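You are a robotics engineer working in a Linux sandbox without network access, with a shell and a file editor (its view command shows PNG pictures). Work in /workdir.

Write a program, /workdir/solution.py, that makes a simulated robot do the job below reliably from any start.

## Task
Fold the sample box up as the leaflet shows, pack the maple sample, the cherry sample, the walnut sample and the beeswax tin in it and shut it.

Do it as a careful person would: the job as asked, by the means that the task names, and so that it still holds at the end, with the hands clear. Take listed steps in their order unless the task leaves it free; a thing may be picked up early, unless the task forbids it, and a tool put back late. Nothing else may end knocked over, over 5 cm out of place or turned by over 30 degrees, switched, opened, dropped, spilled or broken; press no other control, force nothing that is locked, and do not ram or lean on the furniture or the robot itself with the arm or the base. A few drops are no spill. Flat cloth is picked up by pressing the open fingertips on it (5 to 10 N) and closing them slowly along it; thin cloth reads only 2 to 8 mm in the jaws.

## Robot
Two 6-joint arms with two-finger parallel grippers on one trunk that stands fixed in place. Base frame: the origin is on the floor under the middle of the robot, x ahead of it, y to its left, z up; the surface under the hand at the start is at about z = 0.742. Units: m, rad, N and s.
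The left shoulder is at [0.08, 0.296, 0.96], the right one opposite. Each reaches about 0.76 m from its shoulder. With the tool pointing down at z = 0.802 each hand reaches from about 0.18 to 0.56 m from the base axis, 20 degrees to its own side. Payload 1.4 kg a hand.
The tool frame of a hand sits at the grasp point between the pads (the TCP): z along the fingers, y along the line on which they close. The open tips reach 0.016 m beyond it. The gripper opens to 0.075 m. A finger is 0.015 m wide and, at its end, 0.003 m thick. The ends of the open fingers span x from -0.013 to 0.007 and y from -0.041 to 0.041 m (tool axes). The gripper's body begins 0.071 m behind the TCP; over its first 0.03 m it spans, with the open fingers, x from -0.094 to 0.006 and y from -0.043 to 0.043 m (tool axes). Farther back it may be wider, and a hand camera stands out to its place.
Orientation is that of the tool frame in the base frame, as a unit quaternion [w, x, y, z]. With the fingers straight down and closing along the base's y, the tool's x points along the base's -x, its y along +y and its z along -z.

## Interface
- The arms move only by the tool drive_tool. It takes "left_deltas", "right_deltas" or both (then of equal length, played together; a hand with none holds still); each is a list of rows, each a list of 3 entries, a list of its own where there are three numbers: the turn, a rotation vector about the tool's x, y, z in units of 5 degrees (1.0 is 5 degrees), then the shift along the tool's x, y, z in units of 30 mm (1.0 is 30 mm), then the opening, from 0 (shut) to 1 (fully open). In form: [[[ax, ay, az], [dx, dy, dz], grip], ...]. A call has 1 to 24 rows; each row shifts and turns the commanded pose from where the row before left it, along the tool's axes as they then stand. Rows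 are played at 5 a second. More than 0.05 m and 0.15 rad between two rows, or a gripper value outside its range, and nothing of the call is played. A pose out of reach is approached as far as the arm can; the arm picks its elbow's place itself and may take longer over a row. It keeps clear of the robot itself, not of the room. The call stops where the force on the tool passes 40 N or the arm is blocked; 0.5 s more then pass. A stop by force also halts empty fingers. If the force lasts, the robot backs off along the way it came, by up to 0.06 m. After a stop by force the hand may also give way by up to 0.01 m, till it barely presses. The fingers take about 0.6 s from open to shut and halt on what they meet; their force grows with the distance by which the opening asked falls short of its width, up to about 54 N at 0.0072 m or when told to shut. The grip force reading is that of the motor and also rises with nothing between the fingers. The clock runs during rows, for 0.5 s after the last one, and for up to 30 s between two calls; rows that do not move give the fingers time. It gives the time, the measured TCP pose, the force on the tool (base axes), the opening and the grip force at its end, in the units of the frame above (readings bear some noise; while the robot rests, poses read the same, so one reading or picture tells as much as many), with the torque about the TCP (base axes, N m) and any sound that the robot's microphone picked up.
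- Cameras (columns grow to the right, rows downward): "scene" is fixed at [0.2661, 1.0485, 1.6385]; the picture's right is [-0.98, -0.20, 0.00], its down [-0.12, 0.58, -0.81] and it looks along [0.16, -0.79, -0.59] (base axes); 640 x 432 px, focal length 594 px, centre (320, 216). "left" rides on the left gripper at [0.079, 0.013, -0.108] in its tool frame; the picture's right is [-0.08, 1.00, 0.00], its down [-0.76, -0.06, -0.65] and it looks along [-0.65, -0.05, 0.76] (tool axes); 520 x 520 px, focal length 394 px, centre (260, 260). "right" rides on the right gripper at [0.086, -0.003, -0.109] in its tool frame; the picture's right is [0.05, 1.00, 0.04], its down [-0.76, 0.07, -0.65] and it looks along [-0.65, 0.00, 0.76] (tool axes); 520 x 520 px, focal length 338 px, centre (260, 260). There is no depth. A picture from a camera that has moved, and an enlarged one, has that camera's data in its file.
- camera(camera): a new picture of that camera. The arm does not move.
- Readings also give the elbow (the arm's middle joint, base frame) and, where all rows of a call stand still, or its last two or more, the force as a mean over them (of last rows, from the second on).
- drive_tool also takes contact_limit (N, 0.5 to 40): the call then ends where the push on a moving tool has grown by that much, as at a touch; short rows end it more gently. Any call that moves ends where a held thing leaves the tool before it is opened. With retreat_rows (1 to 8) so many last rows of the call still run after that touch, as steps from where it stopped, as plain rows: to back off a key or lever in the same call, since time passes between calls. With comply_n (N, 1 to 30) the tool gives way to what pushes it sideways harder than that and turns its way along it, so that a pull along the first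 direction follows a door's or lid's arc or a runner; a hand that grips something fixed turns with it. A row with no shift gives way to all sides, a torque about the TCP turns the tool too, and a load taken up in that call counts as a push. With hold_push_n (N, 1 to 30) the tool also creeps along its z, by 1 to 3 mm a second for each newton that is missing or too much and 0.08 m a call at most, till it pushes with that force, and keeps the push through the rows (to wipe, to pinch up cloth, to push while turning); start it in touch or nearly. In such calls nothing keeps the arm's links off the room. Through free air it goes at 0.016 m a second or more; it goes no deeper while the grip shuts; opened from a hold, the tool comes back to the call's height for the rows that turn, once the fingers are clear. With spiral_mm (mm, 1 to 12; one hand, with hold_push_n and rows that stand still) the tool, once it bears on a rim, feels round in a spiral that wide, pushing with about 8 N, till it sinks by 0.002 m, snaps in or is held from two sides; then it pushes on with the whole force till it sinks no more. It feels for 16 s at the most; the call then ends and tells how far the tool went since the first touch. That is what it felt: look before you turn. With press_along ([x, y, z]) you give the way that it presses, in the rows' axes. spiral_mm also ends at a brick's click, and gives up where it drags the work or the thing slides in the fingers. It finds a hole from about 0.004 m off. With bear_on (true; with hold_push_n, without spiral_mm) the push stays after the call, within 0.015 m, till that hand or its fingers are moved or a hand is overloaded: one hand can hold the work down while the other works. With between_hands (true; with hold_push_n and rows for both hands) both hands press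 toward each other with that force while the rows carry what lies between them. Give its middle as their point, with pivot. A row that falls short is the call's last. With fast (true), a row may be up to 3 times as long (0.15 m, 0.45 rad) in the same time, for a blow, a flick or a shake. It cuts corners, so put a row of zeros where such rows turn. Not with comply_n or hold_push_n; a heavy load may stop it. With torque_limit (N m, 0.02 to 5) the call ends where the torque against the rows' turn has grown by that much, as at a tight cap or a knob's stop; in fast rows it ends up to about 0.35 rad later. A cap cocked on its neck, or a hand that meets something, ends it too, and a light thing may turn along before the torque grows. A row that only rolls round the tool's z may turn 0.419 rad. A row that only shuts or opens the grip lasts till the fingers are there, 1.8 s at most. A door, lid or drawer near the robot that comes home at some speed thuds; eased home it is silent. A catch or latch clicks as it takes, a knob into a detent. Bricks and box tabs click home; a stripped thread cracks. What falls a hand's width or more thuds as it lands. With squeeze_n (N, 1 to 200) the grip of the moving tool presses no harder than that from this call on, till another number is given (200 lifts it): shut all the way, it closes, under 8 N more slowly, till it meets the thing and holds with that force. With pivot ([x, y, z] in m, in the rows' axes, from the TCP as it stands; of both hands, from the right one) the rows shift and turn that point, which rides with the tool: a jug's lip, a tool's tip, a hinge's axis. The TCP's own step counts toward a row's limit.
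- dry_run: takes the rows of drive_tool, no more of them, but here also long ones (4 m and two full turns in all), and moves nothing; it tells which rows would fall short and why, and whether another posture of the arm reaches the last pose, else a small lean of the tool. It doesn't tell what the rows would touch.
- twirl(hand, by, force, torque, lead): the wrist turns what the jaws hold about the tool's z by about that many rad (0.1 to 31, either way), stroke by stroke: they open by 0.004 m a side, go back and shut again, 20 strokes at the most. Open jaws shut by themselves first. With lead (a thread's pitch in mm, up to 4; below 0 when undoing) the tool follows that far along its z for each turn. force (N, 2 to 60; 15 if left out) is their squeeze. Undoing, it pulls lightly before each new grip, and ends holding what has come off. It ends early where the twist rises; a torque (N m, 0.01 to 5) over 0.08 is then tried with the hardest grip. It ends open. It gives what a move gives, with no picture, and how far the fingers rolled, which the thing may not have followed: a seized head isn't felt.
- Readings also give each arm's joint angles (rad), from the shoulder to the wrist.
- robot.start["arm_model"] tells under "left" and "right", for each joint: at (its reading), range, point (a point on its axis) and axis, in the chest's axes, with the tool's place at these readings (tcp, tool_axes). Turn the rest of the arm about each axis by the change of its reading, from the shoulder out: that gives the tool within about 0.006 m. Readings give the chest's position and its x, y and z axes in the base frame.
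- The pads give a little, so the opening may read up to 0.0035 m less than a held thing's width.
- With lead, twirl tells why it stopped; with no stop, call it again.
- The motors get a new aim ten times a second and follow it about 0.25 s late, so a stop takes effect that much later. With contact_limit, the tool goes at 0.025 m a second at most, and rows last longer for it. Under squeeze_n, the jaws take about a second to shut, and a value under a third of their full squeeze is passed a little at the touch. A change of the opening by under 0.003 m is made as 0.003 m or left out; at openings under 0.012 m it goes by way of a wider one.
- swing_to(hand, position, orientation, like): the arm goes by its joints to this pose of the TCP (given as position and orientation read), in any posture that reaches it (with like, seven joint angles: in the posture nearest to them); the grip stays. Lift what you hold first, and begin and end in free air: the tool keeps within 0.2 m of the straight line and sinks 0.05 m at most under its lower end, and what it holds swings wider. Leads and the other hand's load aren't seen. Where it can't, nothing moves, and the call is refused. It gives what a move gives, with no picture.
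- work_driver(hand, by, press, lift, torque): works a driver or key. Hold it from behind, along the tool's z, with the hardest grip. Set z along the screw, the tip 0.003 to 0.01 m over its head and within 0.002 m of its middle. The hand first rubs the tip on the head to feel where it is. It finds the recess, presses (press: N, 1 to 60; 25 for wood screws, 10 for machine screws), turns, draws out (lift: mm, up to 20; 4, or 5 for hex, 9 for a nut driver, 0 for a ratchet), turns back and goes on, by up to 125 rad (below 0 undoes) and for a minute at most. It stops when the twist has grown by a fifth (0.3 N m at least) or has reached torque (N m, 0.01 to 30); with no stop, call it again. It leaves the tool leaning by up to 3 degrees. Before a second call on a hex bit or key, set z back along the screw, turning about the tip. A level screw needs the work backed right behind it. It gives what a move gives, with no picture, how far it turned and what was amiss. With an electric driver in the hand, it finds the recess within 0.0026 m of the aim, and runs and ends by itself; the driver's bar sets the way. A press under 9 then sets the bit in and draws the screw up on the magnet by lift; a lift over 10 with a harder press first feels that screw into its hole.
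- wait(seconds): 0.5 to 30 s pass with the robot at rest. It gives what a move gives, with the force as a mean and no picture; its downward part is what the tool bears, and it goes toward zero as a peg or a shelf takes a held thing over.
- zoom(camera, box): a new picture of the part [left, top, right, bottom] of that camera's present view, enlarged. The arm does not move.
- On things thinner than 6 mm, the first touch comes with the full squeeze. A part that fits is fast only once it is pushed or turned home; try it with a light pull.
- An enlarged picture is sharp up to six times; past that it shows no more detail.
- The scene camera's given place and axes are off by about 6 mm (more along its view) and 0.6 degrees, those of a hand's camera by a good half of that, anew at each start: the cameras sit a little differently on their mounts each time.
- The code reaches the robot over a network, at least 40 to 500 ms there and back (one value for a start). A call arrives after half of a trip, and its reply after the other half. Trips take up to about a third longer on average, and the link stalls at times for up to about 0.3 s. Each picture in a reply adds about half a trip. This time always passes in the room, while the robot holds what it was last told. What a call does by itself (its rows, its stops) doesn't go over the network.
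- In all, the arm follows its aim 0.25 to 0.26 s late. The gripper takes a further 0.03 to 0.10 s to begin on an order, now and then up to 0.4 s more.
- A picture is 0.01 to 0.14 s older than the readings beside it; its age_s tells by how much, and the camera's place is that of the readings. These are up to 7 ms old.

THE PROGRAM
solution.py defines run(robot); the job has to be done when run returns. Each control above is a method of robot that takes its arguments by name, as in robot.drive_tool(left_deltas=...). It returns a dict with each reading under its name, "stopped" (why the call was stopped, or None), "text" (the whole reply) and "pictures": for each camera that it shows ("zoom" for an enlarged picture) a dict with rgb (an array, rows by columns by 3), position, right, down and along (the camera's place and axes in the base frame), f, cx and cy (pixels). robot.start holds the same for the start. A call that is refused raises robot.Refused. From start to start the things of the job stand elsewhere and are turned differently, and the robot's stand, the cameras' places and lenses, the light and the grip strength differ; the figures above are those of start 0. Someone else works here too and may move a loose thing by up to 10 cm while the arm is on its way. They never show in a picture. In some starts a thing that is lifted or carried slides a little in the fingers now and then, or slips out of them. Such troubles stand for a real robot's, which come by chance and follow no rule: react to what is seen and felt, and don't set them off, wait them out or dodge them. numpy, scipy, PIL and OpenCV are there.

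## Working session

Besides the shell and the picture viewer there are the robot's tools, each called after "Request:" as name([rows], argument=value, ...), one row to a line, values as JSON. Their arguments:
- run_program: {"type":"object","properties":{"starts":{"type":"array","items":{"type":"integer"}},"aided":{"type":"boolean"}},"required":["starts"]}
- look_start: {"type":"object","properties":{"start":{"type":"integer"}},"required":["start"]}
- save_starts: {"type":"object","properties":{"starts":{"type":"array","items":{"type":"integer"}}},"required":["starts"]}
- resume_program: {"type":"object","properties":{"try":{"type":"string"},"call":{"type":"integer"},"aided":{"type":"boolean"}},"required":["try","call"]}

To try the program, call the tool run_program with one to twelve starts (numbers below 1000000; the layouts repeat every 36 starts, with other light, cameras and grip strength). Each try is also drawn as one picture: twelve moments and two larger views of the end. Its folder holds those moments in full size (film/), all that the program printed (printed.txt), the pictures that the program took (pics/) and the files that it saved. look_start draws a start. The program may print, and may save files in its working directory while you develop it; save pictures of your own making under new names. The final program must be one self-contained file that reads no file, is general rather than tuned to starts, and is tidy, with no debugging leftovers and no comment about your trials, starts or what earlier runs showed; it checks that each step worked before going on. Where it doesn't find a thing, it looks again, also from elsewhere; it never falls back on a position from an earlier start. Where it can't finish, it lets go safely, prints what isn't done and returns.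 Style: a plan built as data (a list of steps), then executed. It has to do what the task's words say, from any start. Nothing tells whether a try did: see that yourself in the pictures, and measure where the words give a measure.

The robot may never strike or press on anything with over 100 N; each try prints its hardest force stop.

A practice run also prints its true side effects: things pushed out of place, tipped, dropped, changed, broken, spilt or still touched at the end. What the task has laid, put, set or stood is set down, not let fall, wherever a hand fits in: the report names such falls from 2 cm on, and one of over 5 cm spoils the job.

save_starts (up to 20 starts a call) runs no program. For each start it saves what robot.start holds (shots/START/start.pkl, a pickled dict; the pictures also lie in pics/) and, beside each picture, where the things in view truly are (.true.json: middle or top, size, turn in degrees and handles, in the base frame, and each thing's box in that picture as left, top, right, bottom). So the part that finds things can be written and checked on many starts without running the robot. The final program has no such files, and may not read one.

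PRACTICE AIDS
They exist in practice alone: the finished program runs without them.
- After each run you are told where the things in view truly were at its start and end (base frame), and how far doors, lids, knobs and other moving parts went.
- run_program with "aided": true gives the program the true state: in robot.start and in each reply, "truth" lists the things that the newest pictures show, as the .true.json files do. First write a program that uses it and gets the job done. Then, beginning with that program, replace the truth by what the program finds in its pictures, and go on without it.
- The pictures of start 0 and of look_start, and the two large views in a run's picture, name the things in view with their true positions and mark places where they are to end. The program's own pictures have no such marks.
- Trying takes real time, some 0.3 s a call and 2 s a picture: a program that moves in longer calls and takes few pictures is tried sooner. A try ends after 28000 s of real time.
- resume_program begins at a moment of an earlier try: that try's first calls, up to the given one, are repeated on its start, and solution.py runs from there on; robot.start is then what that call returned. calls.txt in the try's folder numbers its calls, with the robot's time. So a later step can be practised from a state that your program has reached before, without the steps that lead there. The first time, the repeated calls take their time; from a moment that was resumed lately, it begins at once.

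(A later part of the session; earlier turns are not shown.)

```bash
cd /workdir && wc -l src/*.py && cat mk out && cat src/kin.py src/rig.py
```

```text
   70 src/arm.py
  203 src/carton.py
   71 src/dev.py
   60 src/dev0.py
  179 src/fold.py
    4 src/head.py
  137 src/job.py
   88 src/job0.py
  137 src/kin.py
  219 src/rig.py
  188 src/see.py
  104 src/space.py
   82 src/survey.py
 1542 total
#!/bin/bash
cd /workdir/src; cat head.py $(cat ORDER) dev.py ../exp/$1.py > ../solution.py; date; [ -n "$2" ] && python3 ../tools/dry.py $3
true
#!/bin/bash
date; d=$(ls -d /workdir/runs/* | sort -V | tail -1); echo $d; cut -c1-${2:-220} $d/printed.txt | head -n -1 | tail -${1:-80}
import numpy as np
import cv2
from scipy.optimize import least_squares
from scipy.spatial.distance import cdist
from scipy.spatial.transform import Rotation

# ---------------------------------------------------------------- geometry

HANDS = ("left", "right")
JOINTS = [0, 1, 3, 4, 5, 6]
EX, EY, EZ = np.eye(3)


def other_hand(hand):
    return HANDS[hand == "left"]


def vec(*values):
    return np.array(values, float)


def unit(v):
    v = np.asarray(v, float)
    return v / np.linalg.norm(v)


def sind(degrees):
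    return np.sin(np.radians(degrees))


def cosd(degrees):
    return np.cos(np.radians(degrees))


def rot(rotvec):
    return cv2.Rodrigues(np.asarray(rotvec, float))[0]


def rotvec_of(matrix):
    return Rotation.from_matrix(matrix).as_rotvec()


def turn(axis, degrees):
    return rot(unit(axis) * np.radians(degrees))


def pose(rotation=None, position=(0, 0, 0)):
    T = np.eye(4)
    if rotation is not None:
        T[:3, :3] = rotation
    T[:3, 3] = position
    return T


def inverse(T):
    return pose(T[:3, :3].T, -T[:3, :3].T @ T[:3, 3])


def apply(T, points):
    return np.asarray(points, float) @ T[:3, :3].T + T[:3, 3]


def about(point, rotation):
    """The motion that turns space about a point."""
    return pose(rotation, point - rotation @ point)


def blend(A, B, share):
    step = rotvec_of(A[:3, :3].T @ B[:3, :3])
    return pose(A[:3, :3] @ rot(step * share), A[:3, 3] + (B[:3, 3] - A[:3, 3]) * share)


def difference(A, B):
    """Shift and turn, in the outer frame, that lead from pose A to pose B."""
    return np.concatenate([B[:3, 3] - A[:3, 3], rotvec_of(B[:3, :3] @ A[:3, :3].T)])


def read_pose(reply, hand):
    w, x, y, z = reply[hand + "_orientation"]
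    return pose(Rotation.from_quat([x, y, z, w]).as_matrix(), reply[hand + "_position"])


def read_joints(reply, hand):
    return np.array(reply[hand + "_joint angles"], float)[JOINTS]


class Chain:
    """Kinematics of one arm, as its motors see it."""

    def __init__(self, start, hand):
        model = start["arm_model"][hand]
        chest = pose(np.array(start["chest axes"], float).T, start["chest position"])
        self.rest = np.array(model["at"])[JOINTS]
        self.low, self.high = np.array(model["range"])[JOINTS].T
        self.points = apply(chest, np.array(model["point"])[JOINTS])
        self.axes = np.array([unit(chest[:3, :3] @ model["axis"][j]) for j in JOINTS])
        axes = Rotation.from_matrix(chest[:3, :3] @ np.array(model["tool_axes"]).T).as_matrix()
        self.tool = pose(axes, apply(chest, model["tcp"]))

    def links(self, q):
        """How each link has moved from the posture of the model."""
        T, out = np.eye(4), []
        for point, axis, angle in zip(self.points, self.axes, q - self.rest):
            T = T @ about(point, rot(axis * angle))
            out.append(T)
        return out

    def frames(self, q):
        """The tool's pose, and a point and the direction of each joint's axis."""
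        links = self.links(q)
        points = np.array([apply(T, p) for T, p in zip(links, self.points)])
        axes = np.array([T[:3, :3] @ a for T, a in zip(links, self.axes)])
        return links[-1] @ self.tool, points, axes

    def forward(self, q):
        return self.links(q)[-1] @ self.tool

    def jacobian(self, q):
        T, points, axes = self.frames(q)
        return T, np.vstack([np.cross(axes, T[:3, 3] - points).T, axes.T])

    def solve(self, goal, seed, margin=0.0):
        """Joint angles near seed that reach the pose, and what is left over (m)."""
        q = np.array(seed, float)
        weight = vec(1, 1, 1, 0.2, 0.2, 0.2)
        for _ in range(60):
            T, J = self.jacobian(q)
            miss = difference(T, goal) * weight
            if np.linalg.norm(miss) < 2e-5:
                break
            J = J * weight[:, None]
            step = np.linalg.solve(J.T @ J + 1e-5 * np.eye(6), J.T @ miss)
            step *= min(1.0, 0.4 / np.abs(step).max())
            before, q = q, np.clip(q + step, self.low + margin, self.high - margin)
            if np.abs(q - before).max() < 1e-5:
                break
        return q, np.linalg.norm(miss)


# ---------------------------------------------------------------- the robot

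class Failure(Exception):
    """A step can't be done."""


def tool_axes(along, x_hint):
    """Orientation with the fingers along a direction and the camera's side toward another."""
    z = unit(along)
    x = unit(np.asarray(x_hint, float) - z * (z @ x_hint))
    return np.column_stack([x, np.cross(z, x), z])


class Goal:
    """A true pose of a tool, with the force that it exerts there at one of its points and the jaws' gap."""

    def __init__(self, place, force=(0, 0, 0), point=(0, 0, 0), gap=None, rows=1):
        self.pose, self.gap, self.rows = place, gap, rows
        self.load = np.concatenate([force, np.cross(place[:3, :3] @ point, force)])


class Rig:
    """Moves the arms to true poses and takes pictures from true places."""

    def __init__(self, robot):
        self.robot = robot
        self.reply = robot.start
        self.arms = {hand: Arm(robot.start, hand) for hand in HANDS}
        self.scene = View(robot.start["pictures"]["scene"], "scene")

    def joints(self, hand):
        """The motor angles, sharpened by the finer reading of the tool's position."""
        q = read_joints(self.reply, hand)
        T, J = self.arms[hand].chain.jacobian(q)
        return q + np.linalg.pinv(J[:3], 0.05) @ (self.reply[hand + "_position"] - T[:3, 3])

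    def tool(self, hand):
        arm = self.arms[hand]
        return arm.frames(self.joints(hand), swing=arm.drift[0])[0]

    def aim(self, hand):
        return self.arms[hand].tool(self.arms[hand].aim)

    def gap(self, hand):
        return self.reply[hand + "_finger_gap"]

    def balls(self, hand):
        return arm_balls(self.arms[hand], self.joints(hand), self.gap(hand))

    def push(self, hand, point):
        """The force that a point of the tool exerts, from how far the joints trail their command."""
        arm, q = self.arms[hand], self.joints(hand)
        T, points, axes = arm.chain.frames(q)
        torques = STIFFNESS * (arm.chain.solve(arm.sent, q)[0] - q - arm.drift * DEAD_BAND)
        levers = np.cross(axes, apply(T, point) - points)
        return np.linalg.lstsq(levers / FRICTION[:, None], torques / FRICTION, rcond=None)[0]

    def play(self, paths, **options):
        """Plays lists of (motor angles, load, opening), aiming beyond them by what the joints give under the load."""
        rows = {hand: [] for hand in paths}
        for k in range(max(map(len, paths.values()))):
            ahead, parts = {}, 1
            for hand, path in paths.items():
                arm = self.arms[hand]
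                q, arm.load, arm.grip = path[min(k, len(path) - 1)]
                arm.drift, arm.aim = np.clip(arm.drift + (q - arm.aim) / 0.006, -1, 1), q
                ahead[hand] = arm.chain.forward(q + arm.drift * DEAD_BAND + arm.chain.jacobian(q)[1].T @ arm.load / STIFFNESS)
                shift, angle = np.linalg.norm(difference(arm.sent, ahead[hand]).reshape(2, 3), axis=1)
                parts = max(parts, 1 + int(shift / 0.0499), 1 + int(angle / 0.1499))
            for hand, T in ahead.items():
                arm = self.arms[hand]
                for left in range(parts, 0, -1):
                    step = inverse(arm.sent) @ blend(arm.sent, T, 1 / left)
                    rows[hand].append([np.round(rotvec_of(step[:3, :3]) / np.radians(5), 6).tolist(),
                                       np.round(step[:3, 3] / 0.03, 6).tolist(), float(arm.grip)])
                    arm.sent = T if left == 1 else arm.sent @ step
        for first in range(0, len(next(iter(rows.values()))), 24):
            self.reply = self.robot.drive_tool(**{hand + "_deltas": rows[hand][first:first + 24] for hand in rows}, **options)
            if self.reply["stopped"] or "out of reach" in self.reply["text"]:
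                for hand in HANDS if self.reply["stopped"] else paths:
                    arm = self.arms[hand]
                    arm.aim, arm.load = self.joints(hand), np.zeros(6)
                    arm.sent = arm.chain.forward(arm.aim)
                raise Failure("an arm was stopped on its way")

    def move(self, goals, speed=0.15, rest=0, **options):
        """Takes tools along straight lines through lists of goals, in step with each other."""
        goals = {hand: way if isinstance(way, list) else [way] for hand, way in goals.items()}
        paths = {hand: [(self.arms[hand].aim, self.arms[hand].load, self.arms[hand].grip)] for hand in goals}
        now = {hand: self.aim(hand) for hand in goals}
        for k in range(max(map(len, goals.values()))):
            ahead = {hand: way[k] for hand, way in goals.items() if k < len(way) and way[k] is not None}
            count = 1
            for hand, goal in ahead.items():
                step = difference(now[hand], goal.pose)
                count = max(count, goal.rows, int(np.ceil(max(
                    np.linalg.norm(step[:3]) / min(0.04, speed / 5), np.linalg.norm(step[3:]) / min(0.11, speed * 2),
                    np.linalg.norm(goal.load[:3] - paths[hand][-1][1][:3]) / 3))))
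            for hand, path in paths.items():
                q, load, grip = path[-1]
                for share in np.arange(1, count + 1) / count:
                    if hand not in ahead:
                        path.append(path[-1])
                        continue
                    goal = ahead[hand]
                    q, miss = self.arms[hand].solve(blend(now[hand], goal.pose, share), q)
                    if miss > 0.004:
                        raise Failure(f"the {hand} hand can't reach its way")
                    opening = grip if goal.gap is None else grip + (np.clip(goal.gap / 0.075, 0, 1) - grip) * share
                    path.append((q, load + (goal.load - load) * share, opening))
            now.update({hand: goal.pose for hand, goal in ahead.items()})
        self.play({hand: path[1:] + [path[-1]] * rest for hand, path in paths.items()}, **options)

    def swing(self, postures):
        """Takes arms through lists of motor angles."""
        paths = {}
        for hand, stops in postures.items():
            arm, path = self.arms[hand], []
            stops = [arm.aim] + list(stops)
            fine = [a + (b - a) * share for a, b in zip(stops[:-1], stops[1:])
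                    for share in np.linspace(0, 1, 2 + int(np.abs(b - a).max() / 0.012))[1:]]
            T, q, previous = arm.sent, arm.aim, arm.aim
            for ahead in fine:
                step = difference(T, arm.chain.forward(ahead))
                if np.linalg.norm(step[:3]) > 0.046 or np.linalg.norm(step[3:]) > 0.14 or np.abs(ahead - q).max() > 0.17:
                    path.append(previous)
                    T, q = arm.chain.forward(previous), previous
                previous = ahead
            paths[hand] = [(q, np.zeros(6), arm.grip) for q in path + [stops[-1]] * 3]
        self.play(paths)

    def look(self, hand):
        arm = self.arms[hand]
        view = View(self.robot.camera(camera=hand)["pictures"][hand], hand, self.tool(hand) @ arm.camera_on_tool())
        view.joints, view.swing, view.gap = self.joints(hand), arm.drift[0], self.gap(hand)
        view.hidden = hand_outline(view, arm.camera_on_tool(), view.gap)
        view.hide(self.balls(other_hand(hand)))
        return view

    def look_scene(self, points):
        """An enlarged picture of the part of the scene that holds these points."""
        pixels = self.scene.pixels(points)
        low = np.clip(pixels.min(axis=0) - 8, 0, self.scene.size - 60)
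        high = np.clip(pixels.max(axis=0) + 8, low + 60, self.scene.size)
        reply = self.robot.zoom(camera="scene", box=[int(v) for v in (*low, *high)])
        view = View(reply["pictures"]["zoom"], "scene", self.scene.place)
        view.hide(np.vstack([self.balls(hand) for hand in HANDS]))
        return view


FINGER_MARK = vec(0.0048, 0, 0.0165) + 0.003 * vec(-0.84, 0, -0.54)
JOINT_SCATTER = np.radians([0.06, 0.04, 0.04, 0.07, 0.1, 0.12])


class Survey:
    """Sightings of the flat blank and the fingertips, and the arms' and cameras' errors that explain them."""

    def __init__(self, rig, blank):
        self.rig = rig
        self.blanks = [blank]
        self.sightings = []
        self.fingertips = {}
        self.scene_error = np.zeros(6)

    def add(self, view, found):
        seen, covariance = found
        covariance = covariance + np.diag(vec(2, 2, 2, 8, 8, 4) * 1e-4) ** 2
        if view.camera in HANDS:
            _, points, axes = self.rig.arms[view.camera].frames(view.joints)
            R = self.blanks[-1][:3, :3]
            J = np.vstack([(np.cross(axes, self.blanks[-1][:3, 3] - points) @ R).T, (axes @ R).T]) * JOINT_SCATTER
            covariance = covariance + J @ J.T
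        self.sightings.append((view, len(self.blanks) - 1, seen, np.linalg.inv(np.linalg.cholesky(covariance))))

    def misses(self, camera, errors, blanks):
        if camera == "scene":
            out = [errors / vec(0.006, 0.006, 0.012, 0.01, 0.01, 0.01)]
        else:
            arm = self.rig.arms[camera]
            out = [(errors - ERROR_USUAL) / ERROR_SPREAD]
            if camera in self.fingertips:
                view, travel, tips = self.fingertips[camera]
                marks = view.pixels(FINGER_MARK + np.outer([-0.5, 0.5], EY) * travel, arm.camera_on_tool(errors))
                thickness = (tips[3] - tips[2]) / 2
                out.append((marks - [tips[0] + thickness, tips[1] - thickness]).ravel() / 0.4)
        for view, stage, seen, weights in self.sightings:
            if view.camera == camera:
                place = (nudged(view.given, errors) if camera == "scene" else
                         arm.frames(view.joints, errors, view.swing)[0] @ arm.camera_on_tool(errors))
                out.append(weights @ difference(np.eye(4), inverse(blanks[stage]) @ place @ seen))
        return np.concatenate(out)

    def solve(self):
        """Gauss-Newton over the blank's place and the errors of both arms and the scene camera."""
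        def moved(step):
            return [nudged(blank, vec(u, v, step[0], 0, 0, angle))
                    for blank, (u, v, angle) in zip(self.blanks, step[1:ends[0]].reshape(-1, 3))]
        errors = {"scene": self.scene_error, **{hand: arm.errors for hand, arm in self.rig.arms.items()}}
        ends = np.cumsum([1 + 3 * len(self.blanks)] + [len(e) for e in errors.values()])
        for _ in range(3):
            rows, values = [], []
            for (camera, e), first, last in zip(errors.items(), ends, ends[1:]):
                value = self.misses(camera, e, self.blanks)
                J = np.zeros((len(value), ends[-1]))
                J[:, :ends[0]] = np.array([self.misses(camera, e, moved(d)) - value for d in 1e-6 * np.eye(ends[0])]).T
                J[:, first:last] = np.array([self.misses(camera, e + d, self.blanks) - value
                                             for d in 1e-6 * np.eye(len(e))]).T
                trust = (1 + (value / 4) ** 2) ** -0.5
                rows.append(J * 1e6 * trust[:, None])
                values.append(value * trust)
            step = -np.linalg.lstsq(np.vstack(rows), np.concatenate(values), rcond=None)[0]
            self.blanks = moved(step)
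            for e, first, last in zip(errors.values(), ends, ends[1:]):
                e += step[first:last]
            if np.abs(step).max() < 2e-3:
                break
        self.rig.scene.place = nudged(self.rig.scene.given, self.scene_error)
```

```bash
cd /workdir && cat src/job.py src/fold.py src/dev.py exp/a1.py exp/a2.py
```

```text
# ---------------------------------------------------------------- moving and looking

TIP = vec(-0.001, 0, 0.0165)
USUAL_POSTURE = vec(0.5, 0.5, 1.4, 1, 1.57, 0)
PARKED = vec(-0.3, -0.7, 2.2, 1.2, 1.57, 0)


def tip_at(R, point, tip=TIP):
    return pose(R, point - R @ tip)


def raised(T, height):
    return pose(None, height * EZ) @ T


class Bench:
    """What is known of the workplace, and how the arms get about in it."""

    def __init__(self, robot):
        self.rig = Rig(robot)
        self.table = 0.742
        self.leaflet = [Block(np.eye(4), (0.68, -0.4, 0), (1, 0.2, 1.05))]
        self.carton = None
        self.items = {}

    def low_things(self, but=()):
        """The table and what lies on it, but for some panels or items."""
        return ([Block(np.eye(4), (0.1, -2, 0), (2, 2, self.table))] + (self.carton.blocks(but=but) if self.carton else [])
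                + [item.block() for name, item in self.items.items() if name not in but])

    def travel(self, hand, q, extra=()):
        arm = self.rig.arms[hand]
        obstacles = TRUNK + self.leaflet + self.low_things() + [Balls(self.rig.balls(other_hand(hand)))] + list(extra)
        way = find_way(arm, q, self.rig.gap(hand), obstacles)
        if way is None:
            raise Failure(f"the {hand} arm finds no free way")
        self.rig.swing({hand: way})

    def park(self, hand):
        self.travel(hand, PARKED)

    def postures(self, hand, poses):
        """Motor angles for a series of poses; None if one is out of reach."""
        arm, found = self.rig.arms[hand], [USUAL_POSTURE]
        for T in poses:
            if np.linalg.norm(apply(T, (-0.044, 0, -0.166)) - arm.chain.points[0] - 0.04 * EZ) > 0.62:
                return None
            q, miss = arm.solve(T, found[-1])
            if miss > 5e-4:
                return None
            found.append(q)
        return found[1:]

    def choose(self, hand, options, gap=0.0, but=(), avoid=(), fingers=6):
        """Of options (cost, poses, anything), the cheapest that leaves room: (motor angles, poses, anything)."""
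        arm, best = self.rig.arms[hand], (np.inf, None)
        high, low = TRUNK + self.leaflet, self.low_things(but)
        for cost, poses, payload in sorted(options, key=lambda option: option[0]):
            if cost >= best[0]:
                break
            postures, room = self.postures(hand, poses), 1.0
            for q in postures or ():
                balls = arm_balls(arm, q, gap)
                room = min(room, np.min((q - arm.chain.low) / SAFE_FROM_LOW), np.min((arm.chain.high - q) / SAFE_FROM_HIGH),
                           *((thing.clearance(balls) - 0.008) / 0.025 for thing in high),
                           *((thing.clearance(balls) - 0.012) / 0.04 for thing in avoid),
                           *(thing.clearance(balls[fingers:]) / 0.012 for thing in low))
            if postures and room > 0 and cost + 40 * (1 - room) < best[0]:
                best = (cost + 40 * (1 - room), (postures, poses, payload))
        if best[1] is None:
            raise Failure(f"the {hand} hand has no room")
        print('   choose', hand, 'cost %.0f' % best[0], 'z', self.carton.place[:3,:3].T@best[1][1][0][:3,2]*100, 'q', np.degrees(best[1][0][0]).round()) #D
        return best[1]

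    def leanings(self, hand, point):
        """(Cost, orientation) of a hand that points down at a place."""
        home = unit((self.rig.arms[hand].chain.points[0] - point) * (1, 1, 0))
        for lean in range(0, 51, 10):
            for aside in (0, -30, 30, -60, 60, -90, 90) if lean else (0,):
                tilt = turn(np.cross(EZ, turn(EZ, aside) @ home), lean)
                for roll in (0, -45, 45, -90, 90):
                    yield lean / 2 + abs(aside) / 30 + abs(roll) / 30, tilt @ tool_axes(-EZ, turn(EZ, roll) @ home)

    def swept(self, hand, postures, gap):
        return Balls(np.vstack([arm_balls(self.rig.arms[hand], q, gap) for q in postures]))

    def hold(self, hand, spots, avoid, force=18):
        """Presses the box to the table with the shut fingers at one of the spots, clear of what is to be avoided."""
        self.let_go(hand)
        options = [(cost + 2 * k, [raised(tip_at(R, spot), height) for height in (0.03, 0, 0.07)], None)
                   for k, spot in enumerate(spots) for cost, R in self.leanings(hand, spot)]
        postures, (above, T, _), _ = self.choose(hand, options, avoid=avoid)
        self.set_gap(hand, 0)
        if self.swept(hand, postures, 0).clearance(self.rig.balls(other_hand(hand))) < 0.03:
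            self.park(other_hand(hand))
        self.travel(hand, postures[0])
        self.rig.move({hand: [Goal(raised(T, -0.001)), Goal(T, -force * EZ, TIP)]}, speed=0.06)

    def let_go(self, hand, height=0.06):
        """Lifts a hand that presses on something."""
        if self.rig.arms[hand].load.any():
            T = self.rig.aim(hand)
            self.rig.move({hand: [Goal(T), Goal(raised(T, 0.01), rows=2), Goal(raised(T, height))]})

    def set_gap(self, hand, gap):
        if abs(self.rig.arms[hand].grip * 0.075 - gap) > 1e-4:
            self.rig.move({hand: Goal(self.rig.aim(hand), gap=gap)}, rest=1, squeeze_n=200)

    def viewpoint(self, hand, point, toward):
        """Takes a hand to where its camera looks down on a point, from about the given side."""
        arm, options = self.rig.arms[hand], []
        sight = arm.mount[:3, :3] @ unit((0, -0.17, 1))
        for aside in range(-150, 181, 30):
            for lean in (-20, 0, 20):
                for sideways in (0, -20, 20):
                    R = tool_axes(-EZ, turn(EZ, aside) @ toward) @ turn(EY, -lean) @ turn(EX, sideways)
                    for distance in (0.33, 0.39):
                        T = tip_at(R, point, arm.mount[:3, 3] + distance * sight)
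                        options.append((abs(aside) / 4 + (lean + 20) / 5 + abs(sideways) / 10 + 30 * distance, [T], None))
        margin = Block(np.eye(4), (0.1, -2, 0), (2, 2, self.table + 0.02))
        postures, _, _ = self.choose(hand, options, self.rig.gap(hand), fingers=0,
                                     avoid=[Balls(self.rig.balls(other_hand(hand))), margin])
        self.travel(hand, postures[0])

    def watch(self, hand, unsure=None, reach=0.015):
        """Finds the box and its creases anew, with one hand's camera and the scene camera."""
        corners = self.carton.corners()
        views = [self.rig.look(hand), self.rig.look_scene(np.vstack([corners, corners + 0.05 * EZ]))]
        before = copy.deepcopy(self.carton), [v.place.copy() for v in views] #D
        tally = self.carton.track(views, unsure or {}, reach)
        report(self, views, before, unsure, reach, tally) #D
        fitting, sought = sum(tally.values())
        if fitting < max(40, 0.6 * sought):
            raise Failure("the box isn't seen where it should be")
        return tally


# ---------------------------------------------------------------- folding

def springback(angle):
    """By how many degrees a crease opens again after it was bent that far."""
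    return min(angle, 0.42 * angle + 6, 61)


class Crease:
    """The crease of a panel that starts flat on the table, at the place where it is worked."""

    DEPTH = 0.014

    def __init__(self, carton, name, spot):
        panel, T = carton.panels[name], carton.place
        self.name, self.length, self.width = name, panel.length, np.ptp(panel.corners @ panel.axis)
        self.out, self.axis = T[:3, :3] @ panel.out, T[:3, :3] @ panel.axis
        self.origin = apply(T, panel.crease)
        self.origin += self.axis * (self.axis @ (carton.at(*spot, 0) - self.origin))

    def radial(self, angle):
        return cosd(angle) * self.out + sind(angle) * EZ

    def normal(self, angle):
        return self.radial(angle + 90)

    def finger(self, R, gap):
        """The tip of the outer finger's pad in the tool frame; of the inner one for a negative gap."""
        return TIP + np.sign(R[:, 1] @ self.out) * gap / 2 * EY

    def pinched(self, R, roll, gap):
        """The pose with the inner fingertip on the card just behind the crease."""
        point = self.origin - 0.010 * self.out + (CARD / 2 + 0.005 * abs(R[2, 0])) * EZ
        return tip_at(turn(self.axis, roll) @ R, point, self.finger(R, -gap))

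    def pushed(self, angle, moment):
        """Where an upright finger's tip is that holds the panel at an angle, and the force that it needs."""
        corner = self.origin + self.length * self.radial(angle) - CARD / 2 * self.normal(angle)
        if angle > 90:
            return corner - self.DEPTH * self.radial(angle), moment / (self.length - self.DEPTH) * self.normal(angle)
        way = self.normal(max(angle, 80))
        return corner - min(self.DEPTH, self.length * sind(angle)) * EZ, moment / self.length * way / (way @ self.normal(angle))

    def angle_at(self, point):
        """The angle of the panel when a point lies on its outer face."""
        run, rise = (point - self.origin) @ self.out, (point - self.origin)[2]
        return np.degrees(np.arctan2(-run, rise) + np.arcsin(CARD / 2 / max(np.hypot(run, rise), CARD))) + 90


class Job(Bench):
    stiffness = 0.026

    def hand(self, role):
        """The hand at the box's "front" or the one at its "lid"."""
        return HANDS[(role == "lid") == (self.carton.near > 0)]

    def slide_blank(self, target):
        """Drags the flat blank to a place with the fingertips of both hands."""
        carton, rig = self.carton, self.rig
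        for _ in range(4):
            middle = pose(None, (0, 0.07, 0))
            miss = difference(carton.place @ middle, target @ middle)
            print('slide miss', miss[:2]*1000, np.degrees(miss[5:])) #D
            if np.linalg.norm(miss[:2]) < 0.015 and abs(miss[5]) < 0.06:
                return
            motions = [blend(carton.place @ middle, target @ middle, share) @ inverse(carton.place @ middle)
                       for share in np.linspace(0, 1.08, 7)]
            ways, avoid = {}, []
            for role, lidward in (("front", -50), ("lid", 210)):
                hand, spot = self.hand(role), carton.at(0, lidward, 1.5)
                track = [apply(motion, spot) for motion in motions]
                options = [(cost, [tip_at(R, p) for p in (spot + 0.03 * EZ, spot, track[3], track[-1], track[-1] + 0.06 * EZ)], R)
                           for cost, R in self.leanings(hand, spot)]
                postures, poses, R = self.choose(hand, options, avoid=avoid)
                avoid = [self.swept(hand, postures, 0)]
                self.travel(hand, postures[0])
                pull = 6.5 * (track[-1] - spot) / max(0.008, np.linalg.norm(track[-1] - spot))
                ways[hand] = [Goal(poses[1], -15 * EZ, TIP)] + [Goal(tip_at(R, p), pull - 15 * EZ, TIP) for p in track[1:]]
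            rig.move({hand: [Goal(way[0].pose)] + way for hand, way in ways.items()}, speed=0.03)
            for _ in range(3):
                lags = {hand: (apply(way[-1].pose, TIP) - apply(rig.tool(hand), TIP)) * (1, 1, 0) for hand, way in ways.items()}
                print('    lags', [l*1000 for l in lags.values()]) #D
                if np.abs(list(lags.values())).max() < 0.005:
                    break
                rig.move({hand: Goal(pose(None, np.clip(lag, -0.02, 0.02)) @ rig.aim(hand), rig.arms[hand].load[:3], TIP)
                          for hand, lag in lags.items()}, speed=0.03)
            stand = {hand: rig.tool(hand) for hand in HANDS}
            rig.move({hand: [Goal(T, -10 * EZ, TIP), Goal(T), Goal(raised(T, 0.05), rows=3)] for hand, T in stand.items()})
            self.park(self.hand("lid"))
            self.viewpoint(self.hand("front"), apply(target, (0, 0.04, 0)), carton.way(1, -1, 0))
            carton.place = target.copy()
            self.watch(self.hand("front"), reach=0.045)
        raise Failure("the blank doesn't slide to its place")

    def straddles(self, crease):
        """(Cost, orientation) of a hand whose jaws close across a crease."""
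        for side in (1, -1):
            for lean in range(-40, 41, 10):
                yield abs(lean) / 2, turn(crease.out, lean) @ tool_axes(-EZ, side * crease.axis)

    def pry(self, hand, R, crease, top=38):
        """Starts a flat panel upward: pinches it between its edge and a fingertip behind the crease, and rolls the hand."""
        rig, wide = self.rig, crease.length + 0.019

        def goal(roll, gap, force, rows=1):
            tip = crease.finger(R, -gap)
            return Goal(crease.pinched(R, roll, gap), -force * EZ, tip, rows=rows)

        rig.move({hand: [Goal(raised(goal(-3, wide, 0).pose, -0.003)), goal(-3, wide, 14)]}, speed=0.05)
        s1(self, hand, crease.finger(R, -wide), 'down'); s1(self, hand, crease.finger(R, wide)) #D
        rig.arms[hand].grip = 0.0
        rig.move({hand: goal(-3, wide - 0.008, 16, rows=9)}, squeeze_n=7.9)
        rig.move({hand: goal(-3, rig.gap(hand), 24, rows=6)}, squeeze_n=15)
        s1(self, hand, crease.finger(R, rig.gap(hand)), 'sq') #D
        behind = rig.gap(hand) - crease.length
        for angle in np.linspace(0, top, 6)[1:] if behind > -0.002 else ():
            run, rise = behind + crease.length * cosd(angle), crease.length * sind(angle) - CARD
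            rig.move({hand: goal(np.degrees(np.arctan2(rise, run)), np.hypot(run, rise), 24, rows=4)}, squeeze_n=15 + angle / 20)
            print('     pry', angle, mm(self, apply(rig.tool(hand), crease.finger(R, rig.gap(hand)))), rig.gap(hand), rig.reply[hand+'_gripper_force']) #D
            if rig.gap(hand) < crease.length - 0.008:
                break
        T = rig.aim(hand)
        rig.move({hand: [Goal(T, -5 * EZ, crease.finger(R, -wide), gap=wide), Goal(raised(T, 0.003)),
                         Goal(raised(crease.pinched(R, 0, wide), 0.035), rows=3)]}, squeeze_n=200)

    def sweep(self, hand, R, crease, peak):
        """Pushes a raised panel over to an angle with the pad of one finger, and eases it back."""
        rig, start, wide = self.rig, self.carton.angles[crease.name], crease.length + 0.019

        def goal(angle, strain, extra=0.0):
            gap = np.interp(angle, (start + 10, 80), (wide, 0.035)) if start < 60 else 0.035
            moment = self.stiffness * crease.width * max(strain, 0)
            point, force = crease.pushed(angle, moment)
            tip = crease.finger(R, gap)
            return Goal(tip_at(R, point + 0.005 * abs(R[2, 0]) * EZ, tip), force + extra * crease.normal(angle), tip, gap)

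        def strain(angle):
            return min(angle - start, springback(angle))

        first = goal(start, 0)
        beside = pose(None, 0.007 * crease.out) @ first.pose
        rig.move({hand: [Goal(raised(beside, 0.03), gap=first.gap), Goal(raised(beside, -0.002)), first]}, speed=0.06)
        angles = np.linspace(start, peak, 2 + int((peak - start) / 8))[1:]
        for part in np.array_split(angles, 1 + len(angles) // 5):
            rig.move({hand: [goal(angle, strain(angle)) for angle in part]}, speed=0.025)
            tip = crease.finger(R, rig.gap(hand)); s1(self, hand, tip, '%.0f is %.0f ff %s' % (part[-1], crease.angle_at(apply(rig.tool(hand), tip)), dirn(self, rig.arms[hand].load[:3]))) #D
        extra = 0.0
        for _ in range(3):
            short = peak - crease.angle_at(apply(rig.tool(hand), crease.finger(R, rig.gap(hand))) - 0.005 * abs(R[2, 0]) * EZ)
            if short < 1.5:
                break
            extra = min(extra + 0.5 * short + 0.5, 9)
            rig.move({hand: goal(peak, strain(peak), extra)})
            s1(self, hand, tip, 'short %.0f extra %.1f' % (short, extra)) #D
        peek(self, hand, 'peak') #D
        rest = peak - strain(peak)
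        back = [goal(angle, 0.7 * (angle - rest)) for angle in np.linspace(peak, rest - 12, 8)]
        rig.move({hand: back + [Goal(raised(back[-1].pose, 0.045))]}, speed=0.05)

    def fold(self, role, name, spot, holds, peak):
        hand, crease = self.hand(role), Crease(self.carton, name, spot)
        wide = crease.length + 0.019
        options = [(cost, [raised(crease.pinched(R, 0, wide), 0.035), crease.pinched(R, -3, wide), crease.pinched(R, 30, wide)]
                    + [tip_at(R, crease.pushed(angle, 0)[0], crease.finger(R, 0.035)) for angle in (80, peak)], R)
                   for cost, R in self.straddles(crease)]
        postures, _, R = self.choose(hand, options, wide, but=self.carton.carried_by(name))
        self.hold(other_hand(hand), [self.carton.at(*spot, 1.5) for spot in holds], [self.swept(hand, postures, wide)])
        self.set_gap(hand, wide)
        if self.carton.angles[name] < 5:
            self.travel(hand, postures[0])
            self.pry(hand, R, crease)
            self.rig.move({hand: Goal(raised(self.rig.aim(hand), 0.03))}, rest=1)
            self.watch(hand, {name: (0, 30)}, reach=0.006)
            crease = Crease(self.carton, name, spot)
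        self.sweep(hand, R, crease, peak)
        self.carton.angles[name] = peak - springback(peak)
        self.viewpoint(hand, crease.origin, R[:, 0] * (1, 1, 0))
        self.watch(hand, {name: (20, 120)})


import copy, pickle, time, os, traceback
np.set_printoptions(precision=1,suppress=True,linewidth=200)
class Spy:
    """Logs every call."""
    def __init__(s,robot):
        s.robot=robot; s.start=robot.start; s.Refused=robot.Refused; s.log=[]; s.n=0; s.tag=''; s.last=robot.start; s.truth={}; s.job=None
    def __getattr__(s,name):
        f=getattr(s.robot,name)
        def call(**kw):
            s.n+=1
            r=f(**kw)
            if 'clock' in r:
                s.last=r; s.log.append(dict(kind='move',n=s.n,tag=s.tag,grip={h:a.grip for h,a in s.job.rig.arms.items()} if s.job else None,load={h:a.load for h,a in s.job.rig.arms.items()} if s.job else None,sent={h:a.sent.copy() for h,a in s.job.rig.arms.items()} if s.job else None,aim={h:a.aim.copy() for h,a in s.job.rig.arms.items()} if s.job else None,r={k:v for k,v in r.items() if k not in('pictures','truth')}))
                extra=[l for l in r['text'].split('\n') if not l.startswith(('left_','right_','clock','chest','left joints','right joints','stops so far'))]
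                if extra: print('   [%d]'%s.n,' | '.join(extra)[:300])
            for k,p in (r.get('pictures') or {}).items():
                if r.get('truth'): s.truth={t['name'].replace('sample box ',''):t for t in r['truth']}
                s.log.append(dict(kind='pic',n=s.n,cam=kw.get('camera',k),tag=s.tag,pic=p,truth=s.truth,r={k:v for k,v in s.last.items() if k not in('pictures','truth')}))
            return r
        return call
def angles(spy):
    T=spy.truth; b=T.get('sample box')
    return ' '.join('%s=%g'%(''.join(w[0] for w in n.split()) if n!='lid' else 'lid',t['now']) for n,t in sorted(T.items()) if 'now' in t and abs(t['now'])>0.4)+(' box %s %s tilt %s'%(b['centre'],b['yaw'],b['tilt']) if b else '')
def checkpoint(job,name):
    spy=job.rig.robot; job.rig.robot=None
    pickle.dump((job,spy.n,spy.start),open('ck_%s.pkl'%name,'wb')); job.rig.robot=spy
    print('CHECKPOINT',name,'call',spy.n,'clock',spy.last['clock'])
def restore(spy,path,later=None):
    import glob
    job,n,start=pickle.load(open(glob.glob('/workdir/runs/'+path.replace('/','*/ck_')+'.pkl')[0],'rb'))
    job.rig.robot=spy; job.rig.reply=spy.start if 'clock' in spy.start else job.rig.reply; spy.last=job.rig.reply; spy.start=start; spy.n=n; spy.job=job
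    if later:
        r,n=later.split(':'); spy.n=int(n); e=[e for e in pickle.load(open(glob.glob('/workdir/runs/'+r+'*/log.pkl')[0],'rb'))['log'] if e['kind']=='move' and e['n']<=int(n)][-1]
        job.rig.reply=spy.last=e['r']
        for h,a in job.rig.arms.items(): a.sent=e['sent'][h]; a.aim=e['aim'][h]; a.grip=e.get('grip',{}).get(h,min(1,e['r'][h+'_finger_gap']/.075)); a.load=e.get('load',{}).get(h,np.zeros(6))
    return job
def run(robot):
    spy=Spy(robot)
    try: main(spy)
    except Exception: traceback.print_exc(file=_sys.stdout)
    finally:
        pickle.dump(dict(start=spy.start,log=spy.log),open('log.pkl','wb'))
        print('.'*2000)


def tname(c,n):
    n=n.replace('near','right' if c.near>0 else 'left').replace('far','left' if c.near>0 else 'right')
    return n.replace('wing','lid wing').replace('flap','lid flap')
def short(n): return ''.join(w[0] for w in n.split()) if ' ' in n and 'wing' not in n else n.replace('ear ','').replace('ar ','')
def report(job,views,before,unsure,reach,tally):
    spy=job.rig.robot; c=job.carton; T={}
    for e in [e for e in spy.log if e['kind']=='pic'][-len(views):]: T.update(e['truth'])
    spy.log.append(dict(kind='watch',n=spy.n,before=before,after=copy.deepcopy(c),places=[v.place for v in views],hidden=[np.packbits(v.hidden) for v in views],unsure=unsure,reach=reach,truth=T))
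    out=[]
    for n,a in c.angles.items():
        t=T.get(tname(c,n),{}).get('now')
        if n in (unsure or {}) or (t is not None and abs(t-a)>3): out.append('%s=%.0f(%s)[%d/%d]'%(short(n),a,t,*tally[n]))
    d=difference(before[0].place,c.place); b=T.get('sample box')
    print('  [%d] watch'%spy.n,' '.join(out),'fit %d/%d'%tuple(sum(tally.values())),'moved',(d[:2]*1000).round(),'%.1f'%np.degrees(d[5]),*(('err',((c.place[:3,3]-b['centre'])*1000).round(),'tilt',b['tilt']) if b else ()))
def peek(job,cam='scene',tag=''):
    spy=job.rig.robot; spy.tag=tag
    if cam=='scene': c=job.carton.corners(); job.rig.look_scene(np.vstack([c,c+0.05*EZ]))
    else: spy.camera(camera=cam)
    spy.tag=''; print(f'  [{spy.n}] {tag}:',angles(spy))
def mm(job,p): return (apply(inverse(job.carton.place),p)*1000*(job.carton.near,1,1)).round(1)
def dirn(job,f): return (job.carton.place[:3,:3].T@f*(job.carton.near,1,1)).round(1)
def s1(job,h,tip=None,tag=''):
    rig=job.rig; tip=TIP if tip is None else tip
    print('   ',tag,h[0],'aim',mm(job,apply(rig.aim(h),tip)),'is',mm(job,apply(rig.tool(h),tip)),'F',dirn(job,rig.reply[h+'_force']),'push',dirn(job,rig.push(h,tip)),'g%.1f'%(rig.gap(h)*1000))
def main(spy):
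    job=spy.job=Job(spy); job.calibrate(); checkpoint(job,'cal')
    job.slide_blank(pose(turn(EZ,180),(0.40,0.07,job.carton.place[2,3]))); checkpoint(job,'slid')
    job.recalibrate(); checkpoint(job,'ready')
    job.fold('front','near side',(0,-30),[(0,40),(-40,60),(0,110)],145); checkpoint(job,'ns')
    job.fold('front','far side',(0,-40),[(0,40),(20,60),(0,110)],145); checkpoint(job,'fs')
def main(spy):
    job=restore(spy,'036/cal')
    job.slide_blank(pose(turn(EZ,180),(0.40,0.07,job.carton.place[2,3]))); checkpoint(job,'slid')
    job.recalibrate(); checkpoint(job,'ready')
    job.fold('front','near side',(0,-30),[(0,40),(-40,60),(0,110)],145); checkpoint(job,'ns')
    job.fold('front','far side',(0,-40),[(0,40),(20,60),(0,110)],145); checkpoint(job,'fs')
```

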